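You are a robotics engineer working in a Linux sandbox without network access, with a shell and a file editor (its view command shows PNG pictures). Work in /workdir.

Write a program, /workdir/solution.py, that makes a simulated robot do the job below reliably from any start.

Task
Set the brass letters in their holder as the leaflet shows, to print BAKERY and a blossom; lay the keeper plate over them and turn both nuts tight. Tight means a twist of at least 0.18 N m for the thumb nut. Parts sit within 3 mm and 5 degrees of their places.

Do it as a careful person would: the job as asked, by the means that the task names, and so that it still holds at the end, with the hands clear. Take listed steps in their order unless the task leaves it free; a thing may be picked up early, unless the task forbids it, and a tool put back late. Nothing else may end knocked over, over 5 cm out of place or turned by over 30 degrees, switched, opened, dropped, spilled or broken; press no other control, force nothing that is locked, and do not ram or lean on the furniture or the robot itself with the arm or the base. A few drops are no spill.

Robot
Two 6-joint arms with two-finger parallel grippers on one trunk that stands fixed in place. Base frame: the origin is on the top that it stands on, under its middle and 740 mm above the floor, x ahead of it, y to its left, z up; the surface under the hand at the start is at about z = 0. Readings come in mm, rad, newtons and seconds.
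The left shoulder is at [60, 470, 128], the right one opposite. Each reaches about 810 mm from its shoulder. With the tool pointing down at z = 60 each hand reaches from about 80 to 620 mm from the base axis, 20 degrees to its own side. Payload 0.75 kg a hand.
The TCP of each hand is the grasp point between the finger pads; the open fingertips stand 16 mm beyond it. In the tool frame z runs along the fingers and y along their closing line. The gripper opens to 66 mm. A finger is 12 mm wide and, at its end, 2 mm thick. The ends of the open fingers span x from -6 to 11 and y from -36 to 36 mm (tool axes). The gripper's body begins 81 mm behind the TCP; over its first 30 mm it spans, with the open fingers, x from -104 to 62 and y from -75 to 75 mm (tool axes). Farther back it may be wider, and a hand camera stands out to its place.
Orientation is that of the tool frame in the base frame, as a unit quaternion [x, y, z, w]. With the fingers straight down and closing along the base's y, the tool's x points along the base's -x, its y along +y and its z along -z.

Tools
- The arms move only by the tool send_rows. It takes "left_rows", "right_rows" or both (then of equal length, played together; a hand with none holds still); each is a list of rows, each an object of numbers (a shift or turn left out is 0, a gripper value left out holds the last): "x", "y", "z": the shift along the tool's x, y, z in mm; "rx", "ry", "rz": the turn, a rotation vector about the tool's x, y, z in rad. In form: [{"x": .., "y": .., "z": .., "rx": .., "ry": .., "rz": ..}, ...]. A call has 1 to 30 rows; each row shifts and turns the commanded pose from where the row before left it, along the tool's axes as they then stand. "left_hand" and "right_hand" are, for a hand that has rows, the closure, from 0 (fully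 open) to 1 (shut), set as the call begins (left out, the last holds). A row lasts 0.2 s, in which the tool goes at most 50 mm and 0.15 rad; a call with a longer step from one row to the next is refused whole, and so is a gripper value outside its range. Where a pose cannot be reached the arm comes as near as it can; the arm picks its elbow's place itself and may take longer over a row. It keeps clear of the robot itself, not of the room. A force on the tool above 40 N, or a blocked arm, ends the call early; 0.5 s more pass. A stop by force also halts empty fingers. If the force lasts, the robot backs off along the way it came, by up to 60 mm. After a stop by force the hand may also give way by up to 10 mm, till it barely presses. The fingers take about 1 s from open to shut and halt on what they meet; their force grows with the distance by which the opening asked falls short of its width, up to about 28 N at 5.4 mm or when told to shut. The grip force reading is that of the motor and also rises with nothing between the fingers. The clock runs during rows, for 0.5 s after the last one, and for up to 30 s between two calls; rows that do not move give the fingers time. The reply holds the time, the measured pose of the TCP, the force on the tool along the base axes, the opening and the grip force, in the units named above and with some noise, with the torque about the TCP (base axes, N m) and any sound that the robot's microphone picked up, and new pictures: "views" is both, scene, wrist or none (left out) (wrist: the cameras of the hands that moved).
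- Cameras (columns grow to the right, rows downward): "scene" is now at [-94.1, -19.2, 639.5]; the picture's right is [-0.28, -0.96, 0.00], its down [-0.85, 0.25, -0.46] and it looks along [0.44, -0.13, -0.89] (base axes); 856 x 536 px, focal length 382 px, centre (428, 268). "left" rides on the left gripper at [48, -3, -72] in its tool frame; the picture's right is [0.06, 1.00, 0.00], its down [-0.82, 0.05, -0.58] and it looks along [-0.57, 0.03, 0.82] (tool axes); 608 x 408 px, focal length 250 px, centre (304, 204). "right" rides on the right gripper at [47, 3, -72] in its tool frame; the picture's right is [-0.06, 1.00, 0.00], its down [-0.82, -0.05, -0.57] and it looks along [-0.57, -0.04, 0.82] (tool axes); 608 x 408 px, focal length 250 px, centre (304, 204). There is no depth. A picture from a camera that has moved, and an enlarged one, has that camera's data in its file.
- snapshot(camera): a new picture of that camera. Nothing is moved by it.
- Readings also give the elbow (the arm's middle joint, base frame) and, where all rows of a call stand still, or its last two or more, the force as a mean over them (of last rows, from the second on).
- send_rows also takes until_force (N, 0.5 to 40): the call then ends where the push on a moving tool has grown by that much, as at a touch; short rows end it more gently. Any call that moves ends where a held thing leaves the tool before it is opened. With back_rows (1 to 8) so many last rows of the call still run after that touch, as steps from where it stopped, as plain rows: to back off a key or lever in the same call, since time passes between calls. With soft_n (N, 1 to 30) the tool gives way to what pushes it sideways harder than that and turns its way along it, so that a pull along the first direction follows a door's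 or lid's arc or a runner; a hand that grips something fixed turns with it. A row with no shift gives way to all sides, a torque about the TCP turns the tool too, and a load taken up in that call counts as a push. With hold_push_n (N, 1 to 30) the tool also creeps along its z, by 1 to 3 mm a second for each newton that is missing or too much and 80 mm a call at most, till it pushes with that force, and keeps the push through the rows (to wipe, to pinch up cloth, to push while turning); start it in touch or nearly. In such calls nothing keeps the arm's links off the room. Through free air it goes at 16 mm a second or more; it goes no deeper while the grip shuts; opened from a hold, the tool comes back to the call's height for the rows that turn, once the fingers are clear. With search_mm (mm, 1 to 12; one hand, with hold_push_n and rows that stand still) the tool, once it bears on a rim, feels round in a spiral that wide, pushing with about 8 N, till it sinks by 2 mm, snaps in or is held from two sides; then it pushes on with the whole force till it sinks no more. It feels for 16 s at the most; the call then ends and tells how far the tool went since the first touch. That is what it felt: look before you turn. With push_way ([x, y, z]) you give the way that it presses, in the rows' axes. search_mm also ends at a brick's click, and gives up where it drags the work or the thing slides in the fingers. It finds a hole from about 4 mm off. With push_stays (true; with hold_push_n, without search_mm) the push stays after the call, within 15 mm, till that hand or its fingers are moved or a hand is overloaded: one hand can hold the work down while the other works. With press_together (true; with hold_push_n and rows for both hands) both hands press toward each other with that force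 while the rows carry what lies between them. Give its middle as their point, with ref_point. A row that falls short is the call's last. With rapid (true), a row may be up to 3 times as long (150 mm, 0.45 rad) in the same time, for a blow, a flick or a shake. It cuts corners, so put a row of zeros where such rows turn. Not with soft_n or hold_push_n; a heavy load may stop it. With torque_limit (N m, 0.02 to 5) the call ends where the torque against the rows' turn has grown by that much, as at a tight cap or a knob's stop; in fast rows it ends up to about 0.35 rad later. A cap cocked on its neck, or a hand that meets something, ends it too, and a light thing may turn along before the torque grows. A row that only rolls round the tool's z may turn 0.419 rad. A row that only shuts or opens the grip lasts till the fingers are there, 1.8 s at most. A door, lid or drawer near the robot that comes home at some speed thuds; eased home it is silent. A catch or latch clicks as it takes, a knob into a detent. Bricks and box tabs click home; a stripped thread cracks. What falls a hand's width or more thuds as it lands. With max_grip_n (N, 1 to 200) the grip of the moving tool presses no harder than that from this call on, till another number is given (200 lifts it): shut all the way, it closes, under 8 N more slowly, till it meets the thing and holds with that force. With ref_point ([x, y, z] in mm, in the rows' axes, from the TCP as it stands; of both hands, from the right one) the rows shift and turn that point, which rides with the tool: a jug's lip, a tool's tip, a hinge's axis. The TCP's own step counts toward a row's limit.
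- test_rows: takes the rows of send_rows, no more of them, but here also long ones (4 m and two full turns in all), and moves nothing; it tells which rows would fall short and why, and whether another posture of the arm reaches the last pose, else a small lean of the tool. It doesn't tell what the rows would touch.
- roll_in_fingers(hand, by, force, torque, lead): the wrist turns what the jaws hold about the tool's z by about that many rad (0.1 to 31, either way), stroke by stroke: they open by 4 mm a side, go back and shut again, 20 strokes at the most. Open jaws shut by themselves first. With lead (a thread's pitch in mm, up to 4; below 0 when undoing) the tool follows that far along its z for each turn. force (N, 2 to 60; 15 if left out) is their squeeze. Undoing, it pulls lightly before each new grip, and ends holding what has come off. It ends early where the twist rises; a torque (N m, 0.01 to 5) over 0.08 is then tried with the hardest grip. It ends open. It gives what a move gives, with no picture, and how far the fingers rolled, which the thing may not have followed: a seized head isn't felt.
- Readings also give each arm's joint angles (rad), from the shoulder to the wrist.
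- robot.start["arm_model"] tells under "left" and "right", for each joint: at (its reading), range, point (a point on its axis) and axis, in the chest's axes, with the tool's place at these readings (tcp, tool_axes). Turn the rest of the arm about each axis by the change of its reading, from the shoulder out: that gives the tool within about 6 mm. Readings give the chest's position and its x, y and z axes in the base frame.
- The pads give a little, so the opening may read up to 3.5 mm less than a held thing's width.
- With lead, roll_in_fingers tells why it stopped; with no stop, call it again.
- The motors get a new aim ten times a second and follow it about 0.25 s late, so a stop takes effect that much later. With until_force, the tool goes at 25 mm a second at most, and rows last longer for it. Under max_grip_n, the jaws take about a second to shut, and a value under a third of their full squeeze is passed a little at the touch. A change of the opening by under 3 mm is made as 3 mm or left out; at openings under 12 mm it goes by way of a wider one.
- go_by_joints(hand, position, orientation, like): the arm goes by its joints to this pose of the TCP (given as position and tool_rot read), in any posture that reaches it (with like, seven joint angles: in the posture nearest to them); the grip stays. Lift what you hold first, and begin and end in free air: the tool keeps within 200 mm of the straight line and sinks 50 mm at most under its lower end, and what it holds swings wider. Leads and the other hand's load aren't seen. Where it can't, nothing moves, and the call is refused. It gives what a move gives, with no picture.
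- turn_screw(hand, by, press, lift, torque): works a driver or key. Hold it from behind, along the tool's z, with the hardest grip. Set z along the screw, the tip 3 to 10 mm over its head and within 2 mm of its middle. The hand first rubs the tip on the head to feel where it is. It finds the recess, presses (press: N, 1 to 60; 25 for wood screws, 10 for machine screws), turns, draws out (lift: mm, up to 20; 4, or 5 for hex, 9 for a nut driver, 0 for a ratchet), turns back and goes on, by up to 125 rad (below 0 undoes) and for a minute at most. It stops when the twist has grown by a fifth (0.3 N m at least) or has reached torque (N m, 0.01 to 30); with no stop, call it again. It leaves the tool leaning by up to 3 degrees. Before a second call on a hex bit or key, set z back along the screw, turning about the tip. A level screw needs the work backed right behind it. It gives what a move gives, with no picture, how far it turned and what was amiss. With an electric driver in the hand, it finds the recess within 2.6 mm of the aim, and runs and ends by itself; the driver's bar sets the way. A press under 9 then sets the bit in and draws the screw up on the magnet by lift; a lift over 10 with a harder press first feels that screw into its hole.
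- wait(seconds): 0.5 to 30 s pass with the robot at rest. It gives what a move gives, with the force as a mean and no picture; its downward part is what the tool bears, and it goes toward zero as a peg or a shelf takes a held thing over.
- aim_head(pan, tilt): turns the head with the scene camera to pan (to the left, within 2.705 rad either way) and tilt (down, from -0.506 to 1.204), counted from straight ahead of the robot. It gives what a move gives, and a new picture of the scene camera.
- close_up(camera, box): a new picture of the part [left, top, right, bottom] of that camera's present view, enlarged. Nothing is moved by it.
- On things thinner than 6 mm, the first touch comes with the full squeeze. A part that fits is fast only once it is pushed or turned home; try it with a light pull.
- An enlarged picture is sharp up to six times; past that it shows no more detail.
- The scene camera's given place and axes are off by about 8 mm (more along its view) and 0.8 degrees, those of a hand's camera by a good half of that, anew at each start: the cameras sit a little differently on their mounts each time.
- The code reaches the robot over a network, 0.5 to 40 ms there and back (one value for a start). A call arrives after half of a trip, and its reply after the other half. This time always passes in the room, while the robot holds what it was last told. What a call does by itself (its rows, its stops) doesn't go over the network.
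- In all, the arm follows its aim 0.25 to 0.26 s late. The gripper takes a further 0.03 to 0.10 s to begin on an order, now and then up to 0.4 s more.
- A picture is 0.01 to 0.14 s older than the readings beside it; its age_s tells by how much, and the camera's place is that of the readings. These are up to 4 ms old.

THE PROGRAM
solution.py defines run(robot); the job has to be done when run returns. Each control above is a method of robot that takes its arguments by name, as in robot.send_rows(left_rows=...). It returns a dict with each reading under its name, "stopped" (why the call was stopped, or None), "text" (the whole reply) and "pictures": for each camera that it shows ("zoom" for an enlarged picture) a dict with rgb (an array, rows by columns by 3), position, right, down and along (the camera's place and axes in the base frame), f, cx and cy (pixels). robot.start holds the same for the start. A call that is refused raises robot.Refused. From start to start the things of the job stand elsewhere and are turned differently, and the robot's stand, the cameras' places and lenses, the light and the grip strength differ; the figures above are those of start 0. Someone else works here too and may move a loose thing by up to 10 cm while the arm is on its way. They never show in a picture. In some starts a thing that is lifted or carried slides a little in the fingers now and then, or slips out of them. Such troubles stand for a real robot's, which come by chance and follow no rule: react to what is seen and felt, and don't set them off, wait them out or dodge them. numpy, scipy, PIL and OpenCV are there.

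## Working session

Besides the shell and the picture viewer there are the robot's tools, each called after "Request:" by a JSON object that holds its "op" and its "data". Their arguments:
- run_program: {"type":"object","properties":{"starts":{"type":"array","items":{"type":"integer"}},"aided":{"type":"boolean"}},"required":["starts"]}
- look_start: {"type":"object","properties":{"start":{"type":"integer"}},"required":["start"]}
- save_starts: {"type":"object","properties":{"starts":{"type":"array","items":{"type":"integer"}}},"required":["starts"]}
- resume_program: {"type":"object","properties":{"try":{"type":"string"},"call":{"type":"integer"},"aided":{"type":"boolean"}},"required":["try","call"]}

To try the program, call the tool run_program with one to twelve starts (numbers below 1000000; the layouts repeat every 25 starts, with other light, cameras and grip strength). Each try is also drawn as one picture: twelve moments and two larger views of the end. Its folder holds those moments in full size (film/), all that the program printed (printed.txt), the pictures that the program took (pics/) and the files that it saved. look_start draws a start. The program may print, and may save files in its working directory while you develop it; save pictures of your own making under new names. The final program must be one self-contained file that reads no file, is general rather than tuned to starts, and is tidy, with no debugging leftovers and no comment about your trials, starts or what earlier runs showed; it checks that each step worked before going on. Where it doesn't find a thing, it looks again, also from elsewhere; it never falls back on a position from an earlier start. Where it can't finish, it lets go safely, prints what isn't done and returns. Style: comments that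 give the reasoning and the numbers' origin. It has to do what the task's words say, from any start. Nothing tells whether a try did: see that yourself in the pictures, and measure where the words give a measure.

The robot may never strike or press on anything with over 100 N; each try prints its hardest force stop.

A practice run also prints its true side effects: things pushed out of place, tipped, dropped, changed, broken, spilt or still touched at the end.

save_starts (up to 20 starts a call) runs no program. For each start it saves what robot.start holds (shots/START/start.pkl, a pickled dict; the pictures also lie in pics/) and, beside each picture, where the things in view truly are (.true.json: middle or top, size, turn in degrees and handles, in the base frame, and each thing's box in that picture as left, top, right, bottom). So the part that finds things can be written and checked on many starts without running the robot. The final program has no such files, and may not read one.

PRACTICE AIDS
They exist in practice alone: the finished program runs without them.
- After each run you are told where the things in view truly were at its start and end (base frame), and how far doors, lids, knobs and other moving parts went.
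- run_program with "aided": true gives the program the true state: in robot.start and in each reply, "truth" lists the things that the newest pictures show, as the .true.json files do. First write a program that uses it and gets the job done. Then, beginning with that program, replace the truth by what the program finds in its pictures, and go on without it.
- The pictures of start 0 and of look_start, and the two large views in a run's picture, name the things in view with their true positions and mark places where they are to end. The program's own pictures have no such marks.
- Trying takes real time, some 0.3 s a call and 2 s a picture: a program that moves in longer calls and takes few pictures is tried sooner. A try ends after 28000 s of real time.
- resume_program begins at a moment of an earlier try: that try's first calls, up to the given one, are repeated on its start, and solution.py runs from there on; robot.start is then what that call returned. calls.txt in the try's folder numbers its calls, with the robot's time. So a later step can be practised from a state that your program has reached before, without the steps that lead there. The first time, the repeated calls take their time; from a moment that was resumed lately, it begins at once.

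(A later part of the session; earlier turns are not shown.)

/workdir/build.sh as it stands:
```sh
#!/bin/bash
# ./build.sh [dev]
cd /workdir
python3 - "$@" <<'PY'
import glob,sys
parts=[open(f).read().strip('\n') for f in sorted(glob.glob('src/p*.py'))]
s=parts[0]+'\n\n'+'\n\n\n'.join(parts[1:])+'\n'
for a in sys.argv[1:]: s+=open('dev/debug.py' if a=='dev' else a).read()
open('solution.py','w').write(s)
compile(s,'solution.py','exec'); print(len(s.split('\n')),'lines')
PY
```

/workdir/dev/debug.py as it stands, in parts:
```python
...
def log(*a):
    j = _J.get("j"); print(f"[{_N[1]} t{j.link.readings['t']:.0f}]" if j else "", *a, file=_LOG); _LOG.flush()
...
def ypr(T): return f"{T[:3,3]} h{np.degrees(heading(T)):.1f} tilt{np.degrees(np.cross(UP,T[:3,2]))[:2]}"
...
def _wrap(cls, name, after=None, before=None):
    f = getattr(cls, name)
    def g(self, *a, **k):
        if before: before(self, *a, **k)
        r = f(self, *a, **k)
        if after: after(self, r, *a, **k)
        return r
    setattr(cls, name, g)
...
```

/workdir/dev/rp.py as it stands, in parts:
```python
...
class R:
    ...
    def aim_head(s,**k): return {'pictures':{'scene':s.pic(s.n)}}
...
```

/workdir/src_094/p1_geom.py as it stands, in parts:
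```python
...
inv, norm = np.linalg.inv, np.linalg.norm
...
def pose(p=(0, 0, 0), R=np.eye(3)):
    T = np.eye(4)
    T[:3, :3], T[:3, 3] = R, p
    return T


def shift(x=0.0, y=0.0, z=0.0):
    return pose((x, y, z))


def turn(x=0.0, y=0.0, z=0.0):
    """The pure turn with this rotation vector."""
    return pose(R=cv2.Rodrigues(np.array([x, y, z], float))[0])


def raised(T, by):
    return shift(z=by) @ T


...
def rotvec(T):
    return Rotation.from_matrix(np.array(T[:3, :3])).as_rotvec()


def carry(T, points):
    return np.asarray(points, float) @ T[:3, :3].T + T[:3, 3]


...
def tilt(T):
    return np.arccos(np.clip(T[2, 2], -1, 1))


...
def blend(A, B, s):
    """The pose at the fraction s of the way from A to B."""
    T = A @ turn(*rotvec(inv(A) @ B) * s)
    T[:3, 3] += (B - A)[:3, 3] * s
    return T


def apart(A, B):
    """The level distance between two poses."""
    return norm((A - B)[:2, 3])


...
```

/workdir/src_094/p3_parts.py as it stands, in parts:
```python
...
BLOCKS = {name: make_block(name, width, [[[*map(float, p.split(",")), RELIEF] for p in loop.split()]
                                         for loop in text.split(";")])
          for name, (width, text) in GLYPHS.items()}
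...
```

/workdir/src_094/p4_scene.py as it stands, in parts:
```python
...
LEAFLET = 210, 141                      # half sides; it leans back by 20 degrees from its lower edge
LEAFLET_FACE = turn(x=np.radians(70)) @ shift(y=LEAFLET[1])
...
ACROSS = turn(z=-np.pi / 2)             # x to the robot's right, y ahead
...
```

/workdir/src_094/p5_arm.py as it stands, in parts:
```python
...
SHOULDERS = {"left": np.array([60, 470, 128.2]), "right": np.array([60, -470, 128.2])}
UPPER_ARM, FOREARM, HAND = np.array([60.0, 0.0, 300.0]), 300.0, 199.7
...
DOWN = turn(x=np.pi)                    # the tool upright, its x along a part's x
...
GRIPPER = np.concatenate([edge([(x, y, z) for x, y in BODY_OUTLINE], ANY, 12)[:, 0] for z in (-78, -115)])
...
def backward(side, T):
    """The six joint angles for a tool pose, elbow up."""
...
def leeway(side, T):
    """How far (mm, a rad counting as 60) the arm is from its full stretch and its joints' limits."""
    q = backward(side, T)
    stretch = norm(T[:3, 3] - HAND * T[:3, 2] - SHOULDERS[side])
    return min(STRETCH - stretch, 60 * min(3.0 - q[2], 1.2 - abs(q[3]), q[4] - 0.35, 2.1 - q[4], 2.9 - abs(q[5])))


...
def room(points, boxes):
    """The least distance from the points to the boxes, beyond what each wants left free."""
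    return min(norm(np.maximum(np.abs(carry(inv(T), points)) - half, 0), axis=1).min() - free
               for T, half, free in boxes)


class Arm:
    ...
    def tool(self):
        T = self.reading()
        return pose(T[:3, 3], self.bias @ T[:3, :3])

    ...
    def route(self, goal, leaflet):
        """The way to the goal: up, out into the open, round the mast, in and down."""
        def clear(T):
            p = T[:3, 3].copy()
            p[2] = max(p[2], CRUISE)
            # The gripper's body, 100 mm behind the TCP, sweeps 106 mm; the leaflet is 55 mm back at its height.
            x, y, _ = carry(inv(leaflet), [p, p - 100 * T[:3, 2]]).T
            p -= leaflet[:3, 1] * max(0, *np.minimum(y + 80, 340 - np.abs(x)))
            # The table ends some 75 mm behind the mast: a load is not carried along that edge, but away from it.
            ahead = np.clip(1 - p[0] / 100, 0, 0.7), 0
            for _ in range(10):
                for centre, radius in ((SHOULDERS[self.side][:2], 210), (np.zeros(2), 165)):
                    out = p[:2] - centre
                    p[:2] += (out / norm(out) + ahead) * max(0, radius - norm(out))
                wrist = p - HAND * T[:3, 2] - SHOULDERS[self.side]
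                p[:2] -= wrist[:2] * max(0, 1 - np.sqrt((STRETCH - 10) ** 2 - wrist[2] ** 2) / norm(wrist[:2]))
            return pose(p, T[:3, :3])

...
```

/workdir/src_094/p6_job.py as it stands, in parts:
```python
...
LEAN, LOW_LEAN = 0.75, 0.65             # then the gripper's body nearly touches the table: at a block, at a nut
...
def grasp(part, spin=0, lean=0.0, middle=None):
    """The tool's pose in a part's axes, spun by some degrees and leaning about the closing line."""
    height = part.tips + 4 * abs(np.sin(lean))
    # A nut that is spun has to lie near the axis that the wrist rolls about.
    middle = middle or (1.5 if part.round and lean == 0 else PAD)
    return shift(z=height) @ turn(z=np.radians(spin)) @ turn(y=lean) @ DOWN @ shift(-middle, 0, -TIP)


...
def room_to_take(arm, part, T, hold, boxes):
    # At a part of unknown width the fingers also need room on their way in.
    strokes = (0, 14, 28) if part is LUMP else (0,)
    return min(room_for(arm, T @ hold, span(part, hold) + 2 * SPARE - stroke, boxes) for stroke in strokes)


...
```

View /workdir/runs/094_start203/film/04_389s.png

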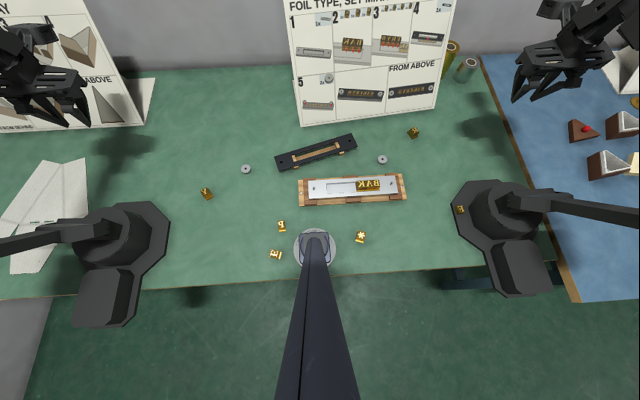

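```bash
cd /workdir && cat > /tmp/stop2.py <<'EOF'

_ST=[0]
def _s2(s, r, name, **k):
    if name=="send_rows" and r.get("stopped") and "force" in r["stopped"]:
        _ST[0]+=1
        for side in ("left",):
            log("STOP", r[side+"_position"], r[side+"_tool_rot"], r[side+"_ft_force"], r[side+"_joint angles"])
        if _ST[0]>=3: raise SystemExit
    if r["t"]>560: raise SystemExit
_wrap(Link,"call",_s2)
def _rt(s, r, goal, leaflet):
    if sys._getframe(2).f_code.co_name=="travel" and s.link.readings["t"]>380:
        log("ROUTE", s.side, "from", ypr(s.tool@DOWN), "wrist", round(s.wrist,2))
        for T in r: log("     ", ypr(T@DOWN), "mast", round(norm(carry(T,GRIPPER)[:,:2],axis=1).min()-33,1))
_wrap(Arm,"route",_rt)
EOF
./build.sh dev /tmp/stop2.py
```

```text
1751 lines
```

Request:
{"op": "run_program", "data": {"starts": [203], "aided": true}}

```text
start 203: the program crashed; ended at 0 s after 1 calls; force stops 0; side effects: none; picture: runs/095_start203/film.png
truly, at the start (base frame, mm): letter b block middle [119.0, 116.0, 12.0], turned 108.0 degrees; letter a block middle [3.0, -226.0, 12.0], turned 71.0 degrees; letter k block middle [22.0, 157.0, 12.0], turned 42.0 degrees; letter e block middle [-11.0, 82.0, 12.0], turned -155.0 degrees; letter r block middle [327.0, -312.0, 12.0], turned -68.0 degrees; letter y block middle [172.0, 279.0, 12.0], turned -60.0 degrees; blossom block middle [29.0, -117.0, 12.0], turned -109.0 degrees; keeper plate middle [278.0, -21.0, 17.0], turned -74.0 degrees; thumb nut middle [241.0, 178.0, 5.0], turned -80.0 degrees; thumb nut middle [245.0, -207.0, 5.0], turned -68.0 degrees; leaflet middle [490.0, -179.0, 133.0], turned -84.0 degrees; keeper rest middle [278.0, -21.0, 7.0],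 turned -74.0 degrees; type holder middle [160.0, -110.0, 20.0], turned -90.0 degrees; letter p block middle [70.0, 80.0, 12.0], turned -86.0 degrees; gold foil reel middle [560.0, -440.0, 50.0], turned 90.0 degrees; letter f block middle [80.0, -380.0, 12.0], turned -85.0 degrees
truly, at the end (base frame, mm): letter b block middle [119.0, 116.0, 12.0], turned 108.0 degrees; letter a block middle [3.0, -226.0, 12.0], turned 71.0 degrees; letter k block middle [22.0, 157.0, 12.0], turned 42.0 degrees; letter e block middle [-11.0, 82.0, 12.0], turned -155.0 degrees; letter r block middle [327.0, -312.0, 12.0], turned -68.0 degrees; letter y block middle [172.0, 279.0, 12.0], turned -60.0 degrees; blossom block middle [29.0, -117.0, 12.0], turned -109.0 degrees; keeper plate middle [278.0, -21.0, 17.0], turned -74.0 degrees; thumb nut middle [241.0, 178.0, 5.0], turned -80.0 degrees; thumb nut middle [245.0, -207.0, 5.0], turned -68.0 degrees; leaflet middle [490.0, -179.0, 133.0], turned -84.0 degrees; keeper rest middle [278.0, -21.0, 7.0], turned -74.0 degrees; type holder middle [160.0, -110.0, 20.0], turned -90.0 degrees; letter p block middle [70.0, 80.0, 12.0], turned -86.0 degrees; gold foil reel middle [560.0, -440.0, 50.0], turned 90.0 degrees; letter f block middle [80.0, -380.0, 12.0], turned -85.0 degrees
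Traceback (most recent call last):
  File "solution.py", line 1726, in run
    j = _J["j"] = Job(robot); t0 = time.process_time()
                  ~~~^^^^^^^
  File "solution.py", line 1113, in __init__
    self.left, self.right = Arm(self.link, "left"), Arm(self.link, "right")
                            ~~~^^^^^^^^^^^^^^^^^^^
  File "solution.py", line 822, in __init__
    self.eye = View(link.call("snapshot", camera=side)["pictures"][side])
                    ~~~~~~~~~^^^^^^^^^^^^^^^^^^^^^^^^^
  File "solution.py", line 1696, in g
    if after: after(self, r, *a, **k)
              ~~~~~^^^^^^^^^^^^^^^^^^
  File "solution.py", line 1744, in _s2
    if r["t"]>560: raise SystemExit
       ~^^^^^
KeyError: 't'
```

```bash
cd /workdir && sed -i 's/if r\["t"\]>560/if s.readings["t"]>560/' /tmp/stop2.py && ./build.sh dev /tmp/stop2.py
```

```text
1751 lines
```

Request:
{"op": "run_program", "data": {"starts": [203], "aided": true}}

```text
start 203: the program ran to its end; ended at 563 s after 347 calls; force stops 0; side effects: none; picture: runs/096_start203/film.png
truly, at the start (base frame, mm): letter b block middle [119.0, 116.0, 12.0], turned 108.0 degrees; letter a block middle [3.0, -226.0, 12.0], turned 71.0 degrees; letter k block middle [22.0, 157.0, 12.0], turned 42.0 degrees; letter e block middle [-11.0, 82.0, 12.0], turned -155.0 degrees; letter r block middle [327.0, -312.0, 12.0], turned -68.0 degrees; letter y block middle [172.0, 279.0, 12.0], turned -60.0 degrees; blossom block middle [29.0, -117.0, 12.0], turned -109.0 degrees; keeper plate middle [278.0, -21.0, 17.0], turned -74.0 degrees; thumb nut middle [241.0, 178.0, 5.0], turned -80.0 degrees; thumb nut middle [245.0, -207.0, 5.0], turned -68.0 degrees; leaflet middle [490.0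, -179.0, 133.0], turned -84.0 degrees; keeper rest middle [278.0, -21.0, 7.0], turned -74.0 degrees; type holder middle [160.0, -110.0, 20.0], turned -90.0 degrees; letter p block middle [70.0, 80.0, 12.0], turned -86.0 degrees; gold foil reel middle [560.0, -440.0, 50.0], turned 90.0 degrees; letter f block middle [80.0, -380.0, 12.0], turned -85.0 degrees
truly, at the end (base frame, mm): letter b block middle [160.0, -171.0, 26.0], turned -90.0 degrees; letter a block middle [159.0, -152.0, 26.0], turned -90.0 degrees; letter k block middle [159.0, -131.0, 26.0], turned -90.0 degrees; letter e block middle [159.0, -112.0, 26.0], turned -90.0 degrees; letter r block middle [159.0, -93.0, 26.0], turned -90.0 degrees; letter y block middle [159.0, -74.0, 26.0], turned -90.0 degrees; blossom block middle [159.0, -54.0, 26.0], turned 90.0 degrees; keeper plate middle [278.0, -21.0, 17.0], turned -74.0 degrees; thumb nut middle [241.0, 178.0, 5.0], turned -80.0 degrees; thumb nut middle [245.0, -207.0, 5.0], turned -68.0 degrees; cake slice blank right side middle [218.0, 642.0, 1.0], turned to -0.0 degrees (shut 90.0, open 0.0); letter f block middle [80.0, -380.0, 12.0], turned -85.0 degrees; cake slice blank right ear middle [109.0, 610.0, 1.0], turned to -0.0 degrees (shut 107.0, open 0.0); cake slice blank middle [208.0, 700.0, 1.0], turned -90.0 degrees; silver foil reel middle [540.0, -520.0, 30.0], turned 90.0 degrees; gold foil reel middle [560.0, -440.0, 50.0], turned 90.0 degrees
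truly, parts that move: cake slice blank right side turns from 90 (shut) to 0 (open) degrees: -0 at the start, -0 to -0 on the way, -0 at the end; cake slice blank right ear turns from 107 (shut) to 0 (open) degrees: -0 at the start, -0 to -0 on the way, -0 at the end
```

```bash
cd /workdir && sed -n 234,300p runs/094_start203/calls.txt | awk '{printf "%s %s %s; ", $1,$2,$4}'; echo; sed -n 400,430p runs/094_start203/calls.txt | awk '{printf "%s %s %s; ", $1,$2,$4}'; echo; ls runs/094_start203/pics | sed -n 75,100p | tr '\n' ' '; grep -n -E "PICK|PUT|TROUBLE|ROUTE|noreach" runs/096_start203/log.txt | cut -c1-160 | sed -n 1,60p
```

```text
234 389.4 aim_head; 235 391.6 close_up; 236 391.9 close_up; 237 392.1 close_up; 238 393.2 test_rows; 239 393.9 test_rows; 240 393.9 test_rows; 241 400.4 send_rows; 242 402.5 send_rows; 243 404.4 send_rows; 244 406.4 send_rows; 245 406.4 close_up; 246 408.4 send_rows; 247 408.4 close_up; 248 409.6 send_rows; 249 411.7 send_rows; 250 413.0 send_rows; 251 413.0 close_up; 252 416.8 send_rows; 253 417.5 send_rows; 254 418.2 test_rows; 255 418.2 test_rows; 256 418.3 test_rows; 257 418.3 test_rows; 258 419.8 send_rows; 259 420.5 send_rows; 260 421.2 test_rows; 261 421.2 test_rows; 262 421.2 test_rows; 263 421.3 test_rows; 264 422.8 send_rows; 265 423.5 send_rows; 266 424.2 test_rows; 267 424.2 test_rows; 268 424.3 test_rows; 269 424.3 test_rows; 270 425.8 send_rows; 271 426.6 send_rows; 272 427.2 test_rows; 273 427.3 test_rows; 274 427.3 test_rows; 275 427.3 test_rows; 276 428.9 send_rows; 277 429.6 send_rows; 278 430.3 test_rows; 279 430.3 test_rows; 280 430.3 test_rows; 281 430.4 test_rows; 282 431.9 send_rows; 283 432.6 send_rows; 284 433.2 test_rows; 285 433.3 test_rows; 286 433.3 test_rows; 287 433.3 test_rows; 288 434.8 send_rows; 289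 435.5 send_rows; 290 436.2 test_rows; 291 436.3 test_rows; 292 436.3 test_rows; 293 436.3 test_rows; 294 437.8 send_rows; 295 438.5 send_rows; 296 439.2 test_rows; 297 439.2 test_rows; 298 439.2 test_rows; 299 439.2 test_rows; 300 440.7 send_rows; 
400 462.8 test_rows; 401 462.8 test_rows; 402 462.9 test_rows; 403 462.9 test_rows; 404 462.9 test_rows; 405 462.9 test_rows; 406 463.0 test_rows; 407 463.0 test_rows; 408 463.0 test_rows; 409 463.0 test_rows; 410 463.1 test_rows; 411 463.1 test_rows; 412 469.6 send_rows; 413 474.6 send_rows; 414 476.5 send_rows; 415 477.2 send_rows; 416 477.9 send_rows; 417 478.6 send_rows; 418 479.4 send_rows; 419 480.1 send_rows; 420 480.8 send_rows; 421 483.1 send_rows; 422 484.4 send_rows; 423 490.0 send_rows; 424 491.9 send_rows; 425 492.9 aim_head; 426 495.0 close_up; 427 495.2 close_up; 428 495.4 close_up; 429 496.4 test_rows; 430 501.5 send_rows; 
095_zoom.json 095_zoom.png 097_zoom.json 097_zoom.png 104_scene.json 104_scene.png 105_zoom.json 105_zoom.png 106_zoom.json 106_zoom.png 113_zoom.json 113_zoom.png 116_zoom.json 116_zoom.png 120_zoom.json 120_zoom.png 125_zoom.json 125_zoom.png 126_zoom.json 126_zoom.png 128_zoom.json 128_zoom.png 131_zoom.json 131_zoom.png 137_scene.json 137_scene.png 14:[28 t30] PICK left B [119.5 116.7   0. ] h108.1 tilt[-0. -0.] hold [-0.  -4.3 26.5] r[-0. -0. 90.]
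29:[38 t61] PUT left [135.  75.   0.] h-0.0 tilt[0. 0.]
45:[55 t83] PICK right B [134.4  75.1  -0. ] h-0.9 tilt[-0. -0.] hold [-4.3  0.  26.5] r[-0.  0.  0.]
91:[84 t131] PICK right A [   3.  -226.9   -0. ] h71.6 tilt[ 0. -0.] hold [-4.3  0.  26.5] r[-0.  0.  0.]
134:[116 t182] PICK left K [ 21.9 157.4   0. ] h42.6 tilt[ 0. -0.] hold [ 0.   4.3 26.5] r[ -0.   0. -90.]
149:[127 t204] PUT left [135.  75.   0.] h180.0 tilt[0. 0.]
165:[145 t231] PICK right K [135.3  73.7  -0. ] h179.1 tilt[-0. -0.] hold [-4.3  0.  26.5] r[-0.  0.  0.]
205:[175 t275] PICK left E [-11.   82.5   0. ] h-155.0 tilt[-0.  0.] hold [-0.  -8.1 25.9] r[ 11.2 -11.2  89.5]
220:[186 t299] PUT left [135.  75.   0.] h-0.0 tilt[0. 0.]
236:[204 t326] PICK right E [137.4  74.6   0. ] h-0.8 tilt[-0. -0.] hold [-4.3  0.  26.5] r[-0.  0.  0.]
276:[231 t372] PICK right R [ 327.7 -312.6   -0. ] h-67.2 tilt[-0. -0.] hold [-4.3  0.  26.5] r[-0.  0.  0.]
291:[241 t391] ROUTE right from [ 319.7 -312.6   71.5] h-66.8 tilt[-0.7  1.9] wrist -1.46
325:[251 t406] ROUTE right from [160.9 -99.8  72.2] h-89.3 tilt[-2.5  0.5] wrist -0.31
345:[259 t415] PICK left Y [172.3 279.2  -0. ] h-59.6 tilt[ 0. -0.] hold [ 0.   4.3 26.5] r[ -0.   0. -90.]
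346:[259 t415] ROUTE left from [265.8 471.4 215.1] h179.9 tilt[-0.7  0.4] wrist -0.01
377:[269 t432] PUT left [135.  75.   0.] h180.0 tilt[0. 0.]
378:[269 t432] ROUTE left from [171.8 288.6  77.4] h-148.4 tilt[1.1 0.4] wrist -1.51
406:[279 t448] ROUTE left from [133.5  81.4  58.7] h90.1 tilt[1.8 0.3] wrist 0.23
427:[287 t457] PICK right Y [134.  75.   0.] h179.3 tilt[-0. -0.] hold [-4.3  0.  26.5] r[-0.  0.  0.]
428:[287 t457] ROUTE right from [ 264.7 -469.7  215.6] h-179.1 tilt[0.4 0.6] wrist -0.05
464:[300 t481] ROUTE right from [140.3  66.1  60.9] h179.0 tilt[-2.4  0.3] wrist 1.4
518:[317 t504] ROUTE right from [161.2 -80.5  71.6] h-89.5 tilt[-1.6 -0.3] wrist -0.28
539:[324 t513] PICK right blossom [  29.1 -116.8    0. ] h70.9 tilt[-0. -0.] hold [-4.3  0.  26.5] r[-0.  0.  0.]
540:[324 t513] ROUTE right from [ 264.  -470.8  212.2] h-179.0 tilt[0.5 1.1] wrist -0.06
580:[335 t537] ROUTE right from [  33.  -129.3   69.7] h71.8 tilt[-1.6 -0.4] wrist -2.77
624:[346 t557] ROUTE right from [161.2 -61.2  73.3] h-89.2 tilt[-3.   0.5] wrist -0.28
```

```bash
cd /workdir && cat > solution.py <<'EOF'
import cv2, numpy as np
def run(robot):
    s=robot.start
    for k in ("t","left_position","left_tool_rot","left_ft_force","left_joint angles","left_elbow","left_gripper_width"): print(k, s.get(k))
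    print(s.get("text","")[:700])
    for n,h in enumerate([(0.5,1.2)]):
        r=robot.aim_head(pan=h[0],tilt=h[1]); cv2.imwrite(f"h{n}.png", np.asarray(r["pictures"]["scene"]["rgb"])[...,::-1])
    print(r["left_position"], r["left_tool_rot"], r["left_ft_force"])
EOF
```

```text
(no output)
```

Request:
{"op": "resume_program", "data": {"try": "094_start203", "call": 251, "aided": true}}

```text
start 203: the program ran to its end; ended at 414 s after 1 calls; force stops 0; side effects: type e is still touched; picture: runs/097_start203/film.png
truly, at the start (base frame, mm): letter b block middle [119.0, 116.0, 12.0], turned 108.0 degrees; letter a block middle [3.0, -226.0, 12.0], turned 71.0 degrees; letter k block middle [22.0, 157.0, 12.0], turned 42.0 degrees; letter e block middle [-11.0, 82.0, 12.0], turned -155.0 degrees; letter r block middle [327.0, -312.0, 12.0], turned -68.0 degrees; letter y block middle [172.0, 279.0, 12.0], turned -60.0 degrees; blossom block middle [29.0, -117.0, 12.0], turned -109.0 degrees; keeper plate middle [278.0, -21.0, 17.0], turned -74.0 degrees; thumb nut middle [241.0, 178.0, 5.0], turned -80.0 degrees; thumb nut middle [245.0, -207.0, 5.0], turned -68.0 degrees; leaflet middle [490.0, -179.0, 133.0], turned -84.0 degrees; keeper rest middle [278.0, -21.0, 7.0], turned -74.0 degrees; type holder middle [160.0, -110.0, 20.0], turned -90.0 degrees; letter p block middle [70.0, 80.0, 12.0], turned -86.0 degrees; gold foil reel middle [560.0, -440.0, 50.0], turned 90.0 degrees; letter f block middle [80.0, -380.0, 12.0], turned -85.0 degrees
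truly, at the end (base frame, mm): letter b block middle [160.0, -171.0, 26.0], turned -90.0 degrees; letter a block middle [160.0, -152.0, 26.0], turned -89.0 degrees; letter k block middle [160.0, -131.0, 26.0], turned -89.0 degrees; letter e block middle [4.0, 103.0, 57.0], turned 165.0 degrees; letter r block middle [327.0, -312.0, 12.0], turned -68.0 degrees; letter y block middle [172.0, 279.0, 12.0], turned -60.0 degrees; blossom block middle [29.0, -117.0, 12.0], turned -109.0 degrees; keeper plate middle [278.0, -21.0, 17.0], turned -74.0 degrees; thumb nut middle [241.0, 178.0, 5.0], turned -80.0 degrees; thumb nut middle [245.0, -207.0, 5.0], turned -68.0 degrees; letter p block middle [70.0, 80.0, 12.0], turned -86.0 degrees; type holder middle [161.0, -111.0, 20.0], turned -90.0 degrees; letter f block middle [80.0, -380.0, 12.0], turned -85.0 degrees; keeper rest middle [278.0, -21.0, 7.0], turned -74.0 degrees; silver foil reel middle [540.0, -520.0, 30.0], turned 90.0 degrees; gold foil reel middle [560.0, -440.0, 50.0], turned 90.0 degrees
truly, parts that move: cake slice blank right side turns from 90 (shut) to 0 (open) degrees: -0 at the start, -0 to -0 on the way, -0 at the end
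t 413.0
left_position [-1.9, 115.6, 67.2]
left_tool_rot [0.966, -0.119, 0.229, -0.004]
left_ft_force [-0.9, 0.2, -4.5]
left_joint angles [1.983, 0.22, 0.0, 1.92, -0.476, 1.192, -1.185]
left_elbow [11.0, 356.8, 407.9]
left_gripper_width 20.4
2.50 times; it has an f, cx and cy of its own
[-1.6, 116.2, 68.4] [0.966, -0.119, 0.229, -0.005] [0.3, -0.6, -3.9]
```

Request:
{"op": "resume_program", "data": {"try": "094_start203", "call": 252, "aided": true}}

```text
start 203: the program ran to its end; ended at 418 s after 1 calls; force stops 1, the hardest at 47 N; side effects: type e is still touched; picture: runs/098_start203/film.png
truly, at the start (base frame, mm): letter b block middle [119.0, 116.0, 12.0], turned 108.0 degrees; letter a block middle [3.0, -226.0, 12.0], turned 71.0 degrees; letter k block middle [22.0, 157.0, 12.0], turned 42.0 degrees; letter e block middle [-11.0, 82.0, 12.0], turned -155.0 degrees; letter r block middle [327.0, -312.0, 12.0], turned -68.0 degrees; letter y block middle [172.0, 279.0, 12.0], turned -60.0 degrees; blossom block middle [29.0, -117.0, 12.0], turned -109.0 degrees; keeper plate middle [278.0, -21.0, 17.0], turned -74.0 degrees; thumb nut middle [241.0, 178.0, 5.0], turned -80.0 degrees; thumb nut middle [245.0, -207.0, 5.0], turned -68.0 degrees; leaflet middle [490.0, -179.0, 133.0], turned -84.0 degrees; keeper rest middle [278.0, -21.0, 7.0], turned -74.0 degrees; type holder middle [160.0, -110.0, 20.0], turned -90.0 degrees; letter p block middle [70.0, 80.0, 12.0], turned -86.0 degrees; gold foil reel middle [560.0, -440.0, 50.0], turned 90.0 degrees; letter f block middle [80.0, -380.0, 12.0], turned -85.0 degrees
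truly, at the end (base frame, mm): letter b block middle [160.0, -171.0, 26.0], turned -90.0 degrees; letter a block middle [160.0, -152.0, 26.0], turned -89.0 degrees; letter k block middle [160.0, -131.0, 26.0], turned -89.0 degrees; letter e block middle [113.0, 134.0, 79.0], turned -144.0 degrees; letter r block middle [327.0, -312.0, 12.0], turned -68.0 degrees; blossom block middle [29.0, -117.0, 12.0], turned -109.0 degrees; keeper plate middle [278.0, -21.0, 17.0], turned -74.0 degrees; thumb nut middle [241.0, 178.0, 5.0], turned -80.0 degrees; thumb nut middle [245.0, -207.0, 5.0], turned -68.0 degrees; letter p block middle [70.0, 80.0, 12.0], turned -86.0 degrees; keeper rest middle [278.0, -21.0, 7.0], turned -74.0 degrees; type holder middle [161.0, -111.0, 20.0], turned -90.0 degrees; letter f block middle [80.0, -380.0, 12.0], turned -85.0 degrees; silver foil reel middle [540.0, -520.0, 30.0], turned 90.0 degrees; gold foil reel middle [560.0, -440.0, 50.0], turned 90.0 degrees; leaflet middle [490.0, -179.0, 133.0], turned -84.0 degrees
t 416.8
left_position [103.0, 134.1, 92.3]
left_tool_rot [0.916, 0.294, 0.224, -0.153]
left_ft_force [2.5, 10.3, 6.8]
left_joint angles [1.621, 0.314, 0.0, 1.712, -0.305, 1.58, -0.829]
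left_elbow [52.0, 320.9, 395.0]
left_gripper_width 20.4
t: 416.8
left_position: [103.0, 134.1, 92.3]
left_tool_rot: [0.916, 0.294, 0.224, -0.153]
left_ft_force: [2.5, 10.3, 6.8]
left_torque: [-1.36, 1.02, -1.09]
left_gripper_width: 20.4
left_finger_force: 32.7
left_joint angles: [1.621, 0.314, 0.0, 1.712, -0.305, 1.58, -0.829]
left_elbow: [52.0, 320.9, 395.0]
right_position: [264.9, -470.3, 214.3]
right_tool_rot: [-0.037, 0.999, -0.016, 0.008]
right_ft_force: [-0.2, -0.2, -0.1]
right_torque: [-0.01, 0.02, 0.03]
right_gripper_width: 41.1
right_finger_force: 0.0
right_joint angles: [0.03, -0.522, 0.0, 2.107, -0.033, 1.543, -0.045]
right_elbow: [-38.0, -473.0, 418.1]
left joints allow a turn about the tool's z of: [2.094, -0.175]
chest position: [-0
[103.4, 133.9, 92.0] [0.917, 0.292, 0.224, -0.153] [1.8, 9.9, 5.5]
```

```bash
cd /workdir && python3 - <<'EOF'
import cv2, numpy as np
a=cv2.imread('runs/097_start203/h0.png'); b=cv2.imread('runs/098_start203/h0.png')
cv2.imwrite('pics/a.png', np.hstack([a,b]))
EOF
ls runs/098_start203/film | tail -3; cat dev/rp.py | head -40
```

```text
09_418s.png
10_418s.png
11_418s.png
import sys, json, glob, numpy as np, cv2, types
sys.path.insert(0,'/workdir')
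import solution as S
from solution import *
np.set_printoptions(precision=1, suppress=True, linewidth=200)
class R:
    start={}
    def __init__(s,run):
        s.files={int(f.split('/')[-1].split('_')[0]):f for f in glob.glob(f'runs/{run}/pics/*.png')}
        s.scenes=sorted(n for n,f in s.files.items() if 'scene' in f); s.n=0
    def pic(s,n):
        f=s.files[n]; j=json.load(open(f[:-4]+'.json')); j['rgb']=cv2.imread(f)[...,::-1].copy(); return j
    def aim_head(s,**k): return {'pictures':{'scene':s.pic(s.n)}}
    def close_up(s,camera,box):
        # the saved enlargement that matches best, else the plain picture scaled up
        P=s.pic(s.n); k=856/(box[2]-box[0]); cx,cy=(P['cx']-box[0])*k,(P['cy']-box[1])*k
        nxt=min([m for m in s.scenes if m>s.n]+[10**6])
        for m in sorted(s.files):
            if s.n<m<nxt:
                j=json.load(open(s.files[m][:-4]+'.json'))
                if abs(j['f']-P['f']*k)<30 and abs(j['cx']-cx)<60 and abs(j['cy']-cy)<60 and np.allclose(j['position'],P['position'],atol=1): return {'pictures':{'zoom':s.pic(m)}}
        im=cv2.warpAffine(P['rgb'],np.array([[k,0,-box[0]*k+(k-1)/2],[0,k,-box[1]*k+(k-1)/2]]),(856,536),flags=cv2.INTER_CUBIC)
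        return {'pictures':{'zoom':dict(P,rgb=im,f=P['f']*k,cx=cx,cy=cy)}}
```

View /workdir/pics/a.png

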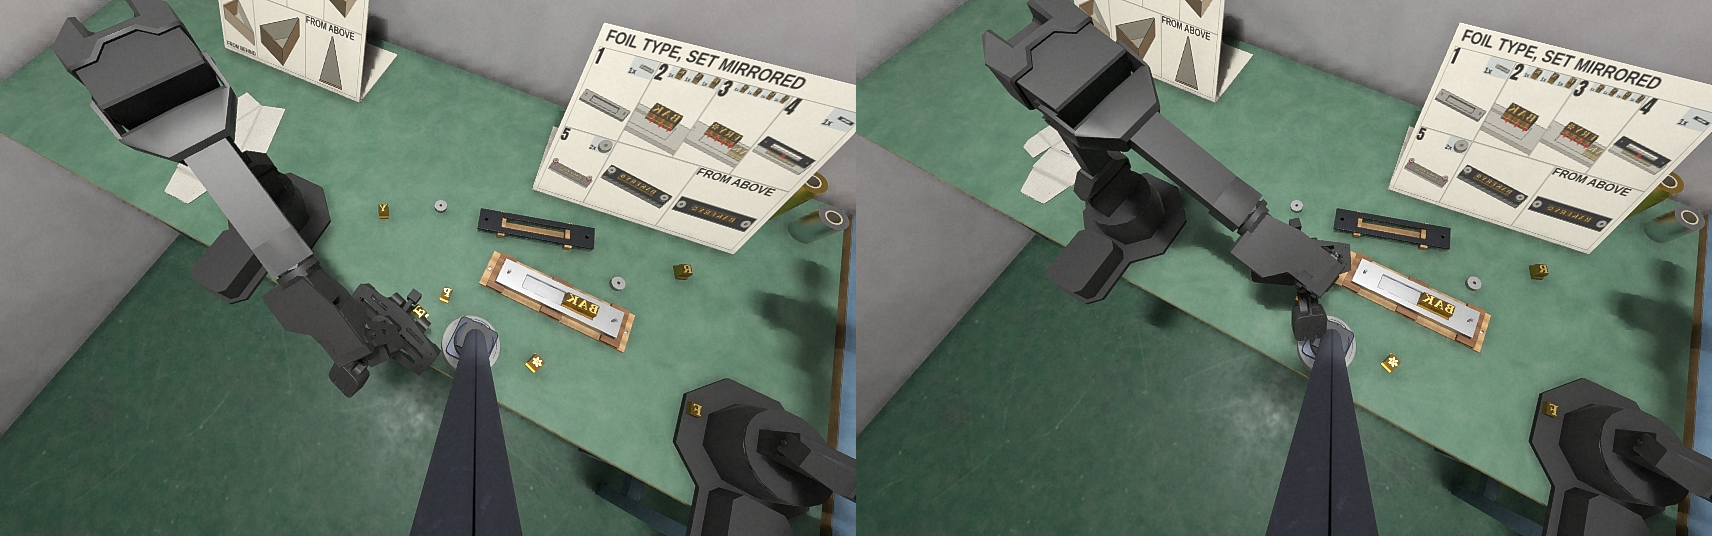

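```bash
cd /workdir && ./build.sh && cat > /tmp/m.py <<'EOF'
import sys; sys.path.insert(0,'/workdir')
from solution import *
np.set_printoptions(precision=1, suppress=True, linewidth=200)
for p,q in (([-1.9,115.6,67.2],[0.966,-0.119,0.229,-0.004]),([103.0,134.1,92.3],[0.916,0.294,0.224,-0.153])):
    T=pose(p,Rotation.from_quat(q).as_matrix())
    G=carry(T,GRIPPER); d=norm(G[:,:2],axis=1); k=d.argmin()
    print(norm(T[:2,3]), d[k], G[k], GRIPPER[k], np.degrees(tilt(T@DOWN)), norm(carry(T,(0,0,-100))[:2]), norm(carry(T,(0,0,-HAND))[:2]))
EOF
python3 /tmp/m.py; ls dev; grep -l "route" dev/*
```

```text
1654 lines
115.6156131324831 53.10530514167296 [-27.9  45.2 145.1] [ 28.2  69.5 -78. ] 26.483568887487024 128.86344282741518 154.2539389399583
169.09112927649397 27.898277013520826 [  3.8  27.6 138.4] [ -99.1   15.9 -115. ] 31.49409201860625 116.85142485586582 64.77062333545103
an2.py
blk0.pkl
bundle.py
c1.py
cal.pkl
dead.py
debug.py
drift.py
e1.py
e2.py
e3.py
e4.py
e5.py
e6.py
err.py
exb.py
exb2.py
exc.py
exd.py
exe.py
exk.py
exk2.py
exk3.py
exk4.py
explib.py
fb.py
fb2.py
fb3.py
fb4.py
fb5.py
geo1.py
geo10.py
geo11.py
geo12.py
geo13.py
geo14.py
geo2.py
geo3.py
geo4.py
geo5.py
geo6.py
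geo7.py
geo7b.py
geo8.py
geo9.py
geo9b.py
glyph0.pkl
glyph_table.txt
glyphs.py
hold0.pkl
hold1.pkl
inj.py
jig.py
k1.py
k2.py
kfit.py
kin.py
lay.py
lib.py
m1.py
n1.py
n2.py
n3.py
n4.py
qs.py
r194.py
rear.py
rim.py
roll.pkl
rp.py
sheet.py
strip.py
sub.py
sv.py
t1.pkl
t1.py
t2.py
t3.py
t4.py
t5.py
t6.py
t7.py
t8.py
vcore.py
dev/rear.py
```

```bash
cd /workdir && cat > dev/mast.py <<'EOF'
"""Offline: least clearance of the hand from the mast / leaflet along routes."""
import sys, types; sys.path.insert(0,'/workdir')
from solution import *
import solution as S
np.set_printoptions(precision=1, suppress=True, linewidth=200)
class Fake(Arm):
    def __init__(s, side, T): s.side=side; s.T=T
    tool=property(lambda s: s.T)
    wrist=property(lambda s: backward(s.side, s.T)[5])
leaflet=shift(440,-100)@ACROSS
boxes=[(shift(z=350),(0,0,350),39),(shift(),(0,0,0),66)]+[(shift(*sh[:2],60),(0,0,60),85) for sh in SHOULDERS.values()]
boxes.append((leaflet @ LEAFLET_FACE @ shift(z=-100), (*LEAFLET, 100), 15))
AX=np.array([(0,0,z) for z in (-120,-160,-200,-230)],float)
def clear(side,T):
    g=norm(carry(T,GRIPPER)[:,:2],axis=1).min()-33
    w=norm(carry(T,AX)[:,:2],axis=1).min()-33-45
    return g,w
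def along(side,start,path):
    out=[]; last=start
    for T in path:
        n=int(max(apart(T,last)/10,norm(rotvec(inv(last)@T))/0.07))+1
        out+=[blend(last,T,(k+1)/n) for k in range(n)]; last=T
    return out
rng=np.random.default_rng(int(sys.argv[1])); N=int(sys.argv[2]); part=BLOCKS['E']; res=[]
while len(res)<N:
    side=rng.choice(['left','right']); sg=1 if side=='left' else -1
    r=rng.uniform(70,200) if rng.random()<0.7 else rng.uniform(200,450); a=rng.uniform(-2.2,2.2)
    P=shift(r*np.cos(a),r*np.sin(a))@turn(z=rng.uniform(-np.pi,np.pi))
    if P[0,3]<-65: continue
    hold=grasp(part,rng.choice([0,90,180,270]),rng.integers(-3,4)*LEAN/3)
    arm=Fake(side,P@hold)
    if room_to_take(arm,part,P,hold,boxes)<0: continue
    Q=shift(rng.uniform(60,330),rng.uniform(-375,120))@turn(z=rng.integers(4)*np.pi/2)
    if room_to_take(arm,part,Q,hold,boxes)<2: continue
    park=shift(270,sg*470,220)@turn(z=np.pi)@DOWN
    legs={'go':(park,raised(P@hold,45)),'carry':(raised(P@hold,55),raised(Q@hold,40)),'back':(raised(Q@hold,45),park)}
    if side=='right' and abs(hold[2,2]+1)<1e-6: legs['set']=(raised(P@hold,55),shift(rng.choice([110,160]),rng.uniform(-200,40),70)@ACROSS@DOWN)
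    for name,(A,B) in legs.items():
        path=along(side,A,Fake(side,A).route(B,leaflet))
        c=np.array([clear(side,T) for T in path]); ends=np.minimum(clear(side,A),clear(side,B))
        lw=min(leeway(side,T) for T in path)
        lf=min(room(carry(T,np.r_[GRIPPER,AX]),boxes[-1:])+15 for T in path[::2])
        res.append((name,side,c[:,0].min(),c[:,1].min(),*ends,lw,lf,np.degrees(tilt(A@DOWN)),np.degrees(tilt(B@DOWN)),A[:2,3],B[:2,3],c[:,0].argmin()/len(c),min(leeway(side,A),leeway(side,B))))
for name in ('go','carry','back','set'):
    R=[r for r in res if r[0]==name]
    if not R: continue
    g=np.array([r[2] for r in R]); w=np.array([r[3] for r in R]); e=np.array([r[4] for r in R]); ew=np.array([r[5] for r in R])
    print(name,len(R),'body<0:',(g<0).sum(),'body<min(end,20)-3:',(g<np.minimum(e,20)-3).sum(),'wrist<0',(w<0).sum(),'wrist<min(end,20)-3',(w<np.minimum(ew,20)-3).sum(),'leeway<0',sum(r[6]<0 for r in R),'leeway<-5',sum(r[6]<-5 for r in R),'leaflet<10',sum(r[7]<10 for r in R))
for r in sorted(res,key=lambda r:min(r[2]-min(r[4],20),r[3]-min(r[5],20)))[:int(sys.argv[3])]:
    print(r[0],r[1],np.array(r[2:10]),r[10],r[11],round(r[12],2))
EOF
time python3 dev/mast.py 0 1500 12
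```

```text
go 480 body<0: 1 body<min(end,20)-3: 6 wrist<0 9 wrist<min(end,20)-3 7 leeway<0 2 leeway<-5 0 leaflet<10 0
carry 480 body<0: 13 body<min(end,20)-3: 32 wrist<0 34 wrist<min(end,20)-3 35 leeway<0 14 leeway<-5 7 leaflet<10 0
back 480 body<0: 0 body<min(end,20)-3: 1 wrist<0 5 wrist<min(end,20)-3 3 leeway<0 0 leeway<-5 0 leaflet<10 0
set 62 body<0: 0 body<min(end,20)-3: 0 wrist<0 0 wrist<min(end,20)-3 0 leeway<0 0 leeway<-5 0 leaflet<10 0
carry right [-23.  -70.   11.8  33.5  14.4 200.8  43.   43. ] [ -37.9 -159.6] [295.3 -19.1] 0.47
carry left [ -5.2 -51.2 140.7 167.5  12.4 155.9  43.   43. ] [-12.  274.9] [157.2  56.3] 0.47
carry left [ 21.  -59.7  40.6   3.9   5.7 156.1  43.   43. ] [ -48.6 -185.7] [ 247.8 -134.3] 0.28
go left [ 13.4 -52.7  40.6   3.9  17.2 193.8   0.   43. ] [270. 470.] [ -48.6 -185.7] 0.92
carry right [  6.5 -35.9  19.4  51.9  -5.2 151.2  43.   43. ] [ 38.7 133.9] [ 169.8 -221.4] 0.76
carry right [ 12.9 -31.6  16.7  36.4  17.7 331.1  43.   43. ] [  28.7 -167. ] [ 150.1 -210.8] 0.33
carry left [ -6.3 -46.9  16.4   0.5  20.  327.5  43.   43. ] [-28.4 306.2] [160.4  78.4] 0.66
carry left [-14.5 -23.3  66.2 101.3  14.1 158.4  28.6  28.6] [101.1 142.3] [205.7 -49.7] 0.23
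carry right [ -7.6 -23.1  20.5  56.9   2.9  71.1  28.6  28.6] [-60.2 114.3] [ 318.7 -210.2] 0.11
carry right [ 25.3 -22.   44.7  83.5   9.5 195.7  28.6  28.6] [ -34.1 -126.4] [253.7  80.3] 0.63
carry left [ 11.  -19.3 104.8  81.6  21.5 169.2  43.   43. ] [-43.2 179. ] [316.3  -4.6] 0.46
carry right [ -9.7 -19.   36.   56.9  25.5 211.5  28.6  28.6] [ -58.4 -162.3] [270.   60.3] 0.48
real	0m21.621s
user	0m21.542s
sys	0m0.122s
```

```bash
cd /workdir && python3 - <<'PY'
p='src/p5_arm.py'
s=open(p).read()
old=s[s.index("            # The table ends some 75 mm behind the mast"):s.index("                wrist = p - HAND * T[:3, 2] - SHOULDERS[self.side]\n                p[:2] -= wrist")]
new="""            # The table ends some 75 mm behind the mast: a load is not carried along that edge, but away from it.
            ahead = np.clip(1 - p[0] / 100, 0, 0.7), 0
            # The mast has to clear the body and the wrist of a leaning hand too.
            posts = [(back * T[:2, 2], radius) for back, radius in ((0, 165), (100, 165), (HAND, 110))]
            for _ in range(10):
                for centre, radius in [(SHOULDERS[self.side][:2], 210), *posts]:
                    out = p[:2] - centre
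                    p[:2] += (out / norm(out) + ahead) * max(0, radius - norm(out))
"""
open(p,'w').write(s.replace(old,new))
PY
./build.sh; python3 dev/mast.py 0 1500 14
```

```text
1656 lines
go 480 body<0: 1 body<min(end,20)-3: 1 wrist<0 8 wrist<min(end,20)-3 4 leeway<0 3 leeway<-5 0 leaflet<10 0
carry 480 body<0: 1 body<min(end,20)-3: 1 wrist<0 13 wrist<min(end,20)-3 13 leeway<0 15 leeway<-5 7 leaflet<10 0
back 480 body<0: 0 body<min(end,20)-3: 0 wrist<0 5 wrist<min(end,20)-3 0 leeway<0 0 leeway<-5 0 leaflet<10 0
set 62 body<0: 0 body<min(end,20)-3: 0 wrist<0 0 wrist<min(end,20)-3 0 leeway<0 0 leeway<-5 0 leaflet<10 0
go right [-11.   -7.4  20.5  56.9   2.9 189.7   0.   28.6] [ 270. -470.] [-60.2 114.3] 0.9
carry right [-11.   -7.4  20.5  56.9   2.9  63.8  28.6  28.6] [-60.2 114.3] [ 318.7 -210.2] 0.1
carry left [ 40.6 -24.1  40.6   3.9  10.  148.5  43.   43. ] [ -48.6 -185.7] [ 247.8 -134.3] 0.0
go left [ 40.6 -24.1  40.6   3.9  10.  252.7   0.   43. ] [270. 470.] [ -48.6 -185.7] 0.99
carry right [ 52.1   8.1 131.3 158.9   7.6  78.5  43.   43. ] [ -43. -156.] [ 320.1 -138.4] 0.36
carry left [ 16.3 -31.7  17.9 -20.1  10.  219.8  28.6  28.6] [ -54.7 -146.4] [74.8 65.8] 0.03
go left [ 16.3 -31.7  17.9 -20.1  10.  252.4   0.   28.6] [270. 470.] [ -54.7 -146.4] 0.96
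carry right [ 19.4  10.2  19.4  51.9  -5.2 151.   43.   43. ] [ 38.7 133.9] [ 169.8 -221.4] 0.0
carry left [ 54.3  10.4 140.7 167.5  12.6 155.9  43.   43. ] [-12.  274.9] [157.2  56.3] 0.62
carry right [45.  10.4 45.  44.1 22.8 70.5 43.  43. ] [  40.4 -196.6] [ 237.9 -280.2] 0.0
carry right [ 11.8  10.6  11.8  33.5  14.4 210.3  43.   43. ] [ -37.9 -159.6] [295.3 -19.1] 0.0
carry right [ 54.1  11.   91.5 123.3  -2.3 150.6  43.   43. ] [159.  131.8] [ 169.2 -249.8] 0.61
carry right [ 16.7  11.1  16.7  36.4  20.1 289.4  43.   43. ] [  28.7 -167. ] [ 150.1 -210.8] 0.0
carry left [ 53.6  12.6 104.8  81.6  21.5 169.2  43.   43. ] [-43.2 179. ] [316.3  -4.6] 0.33
```

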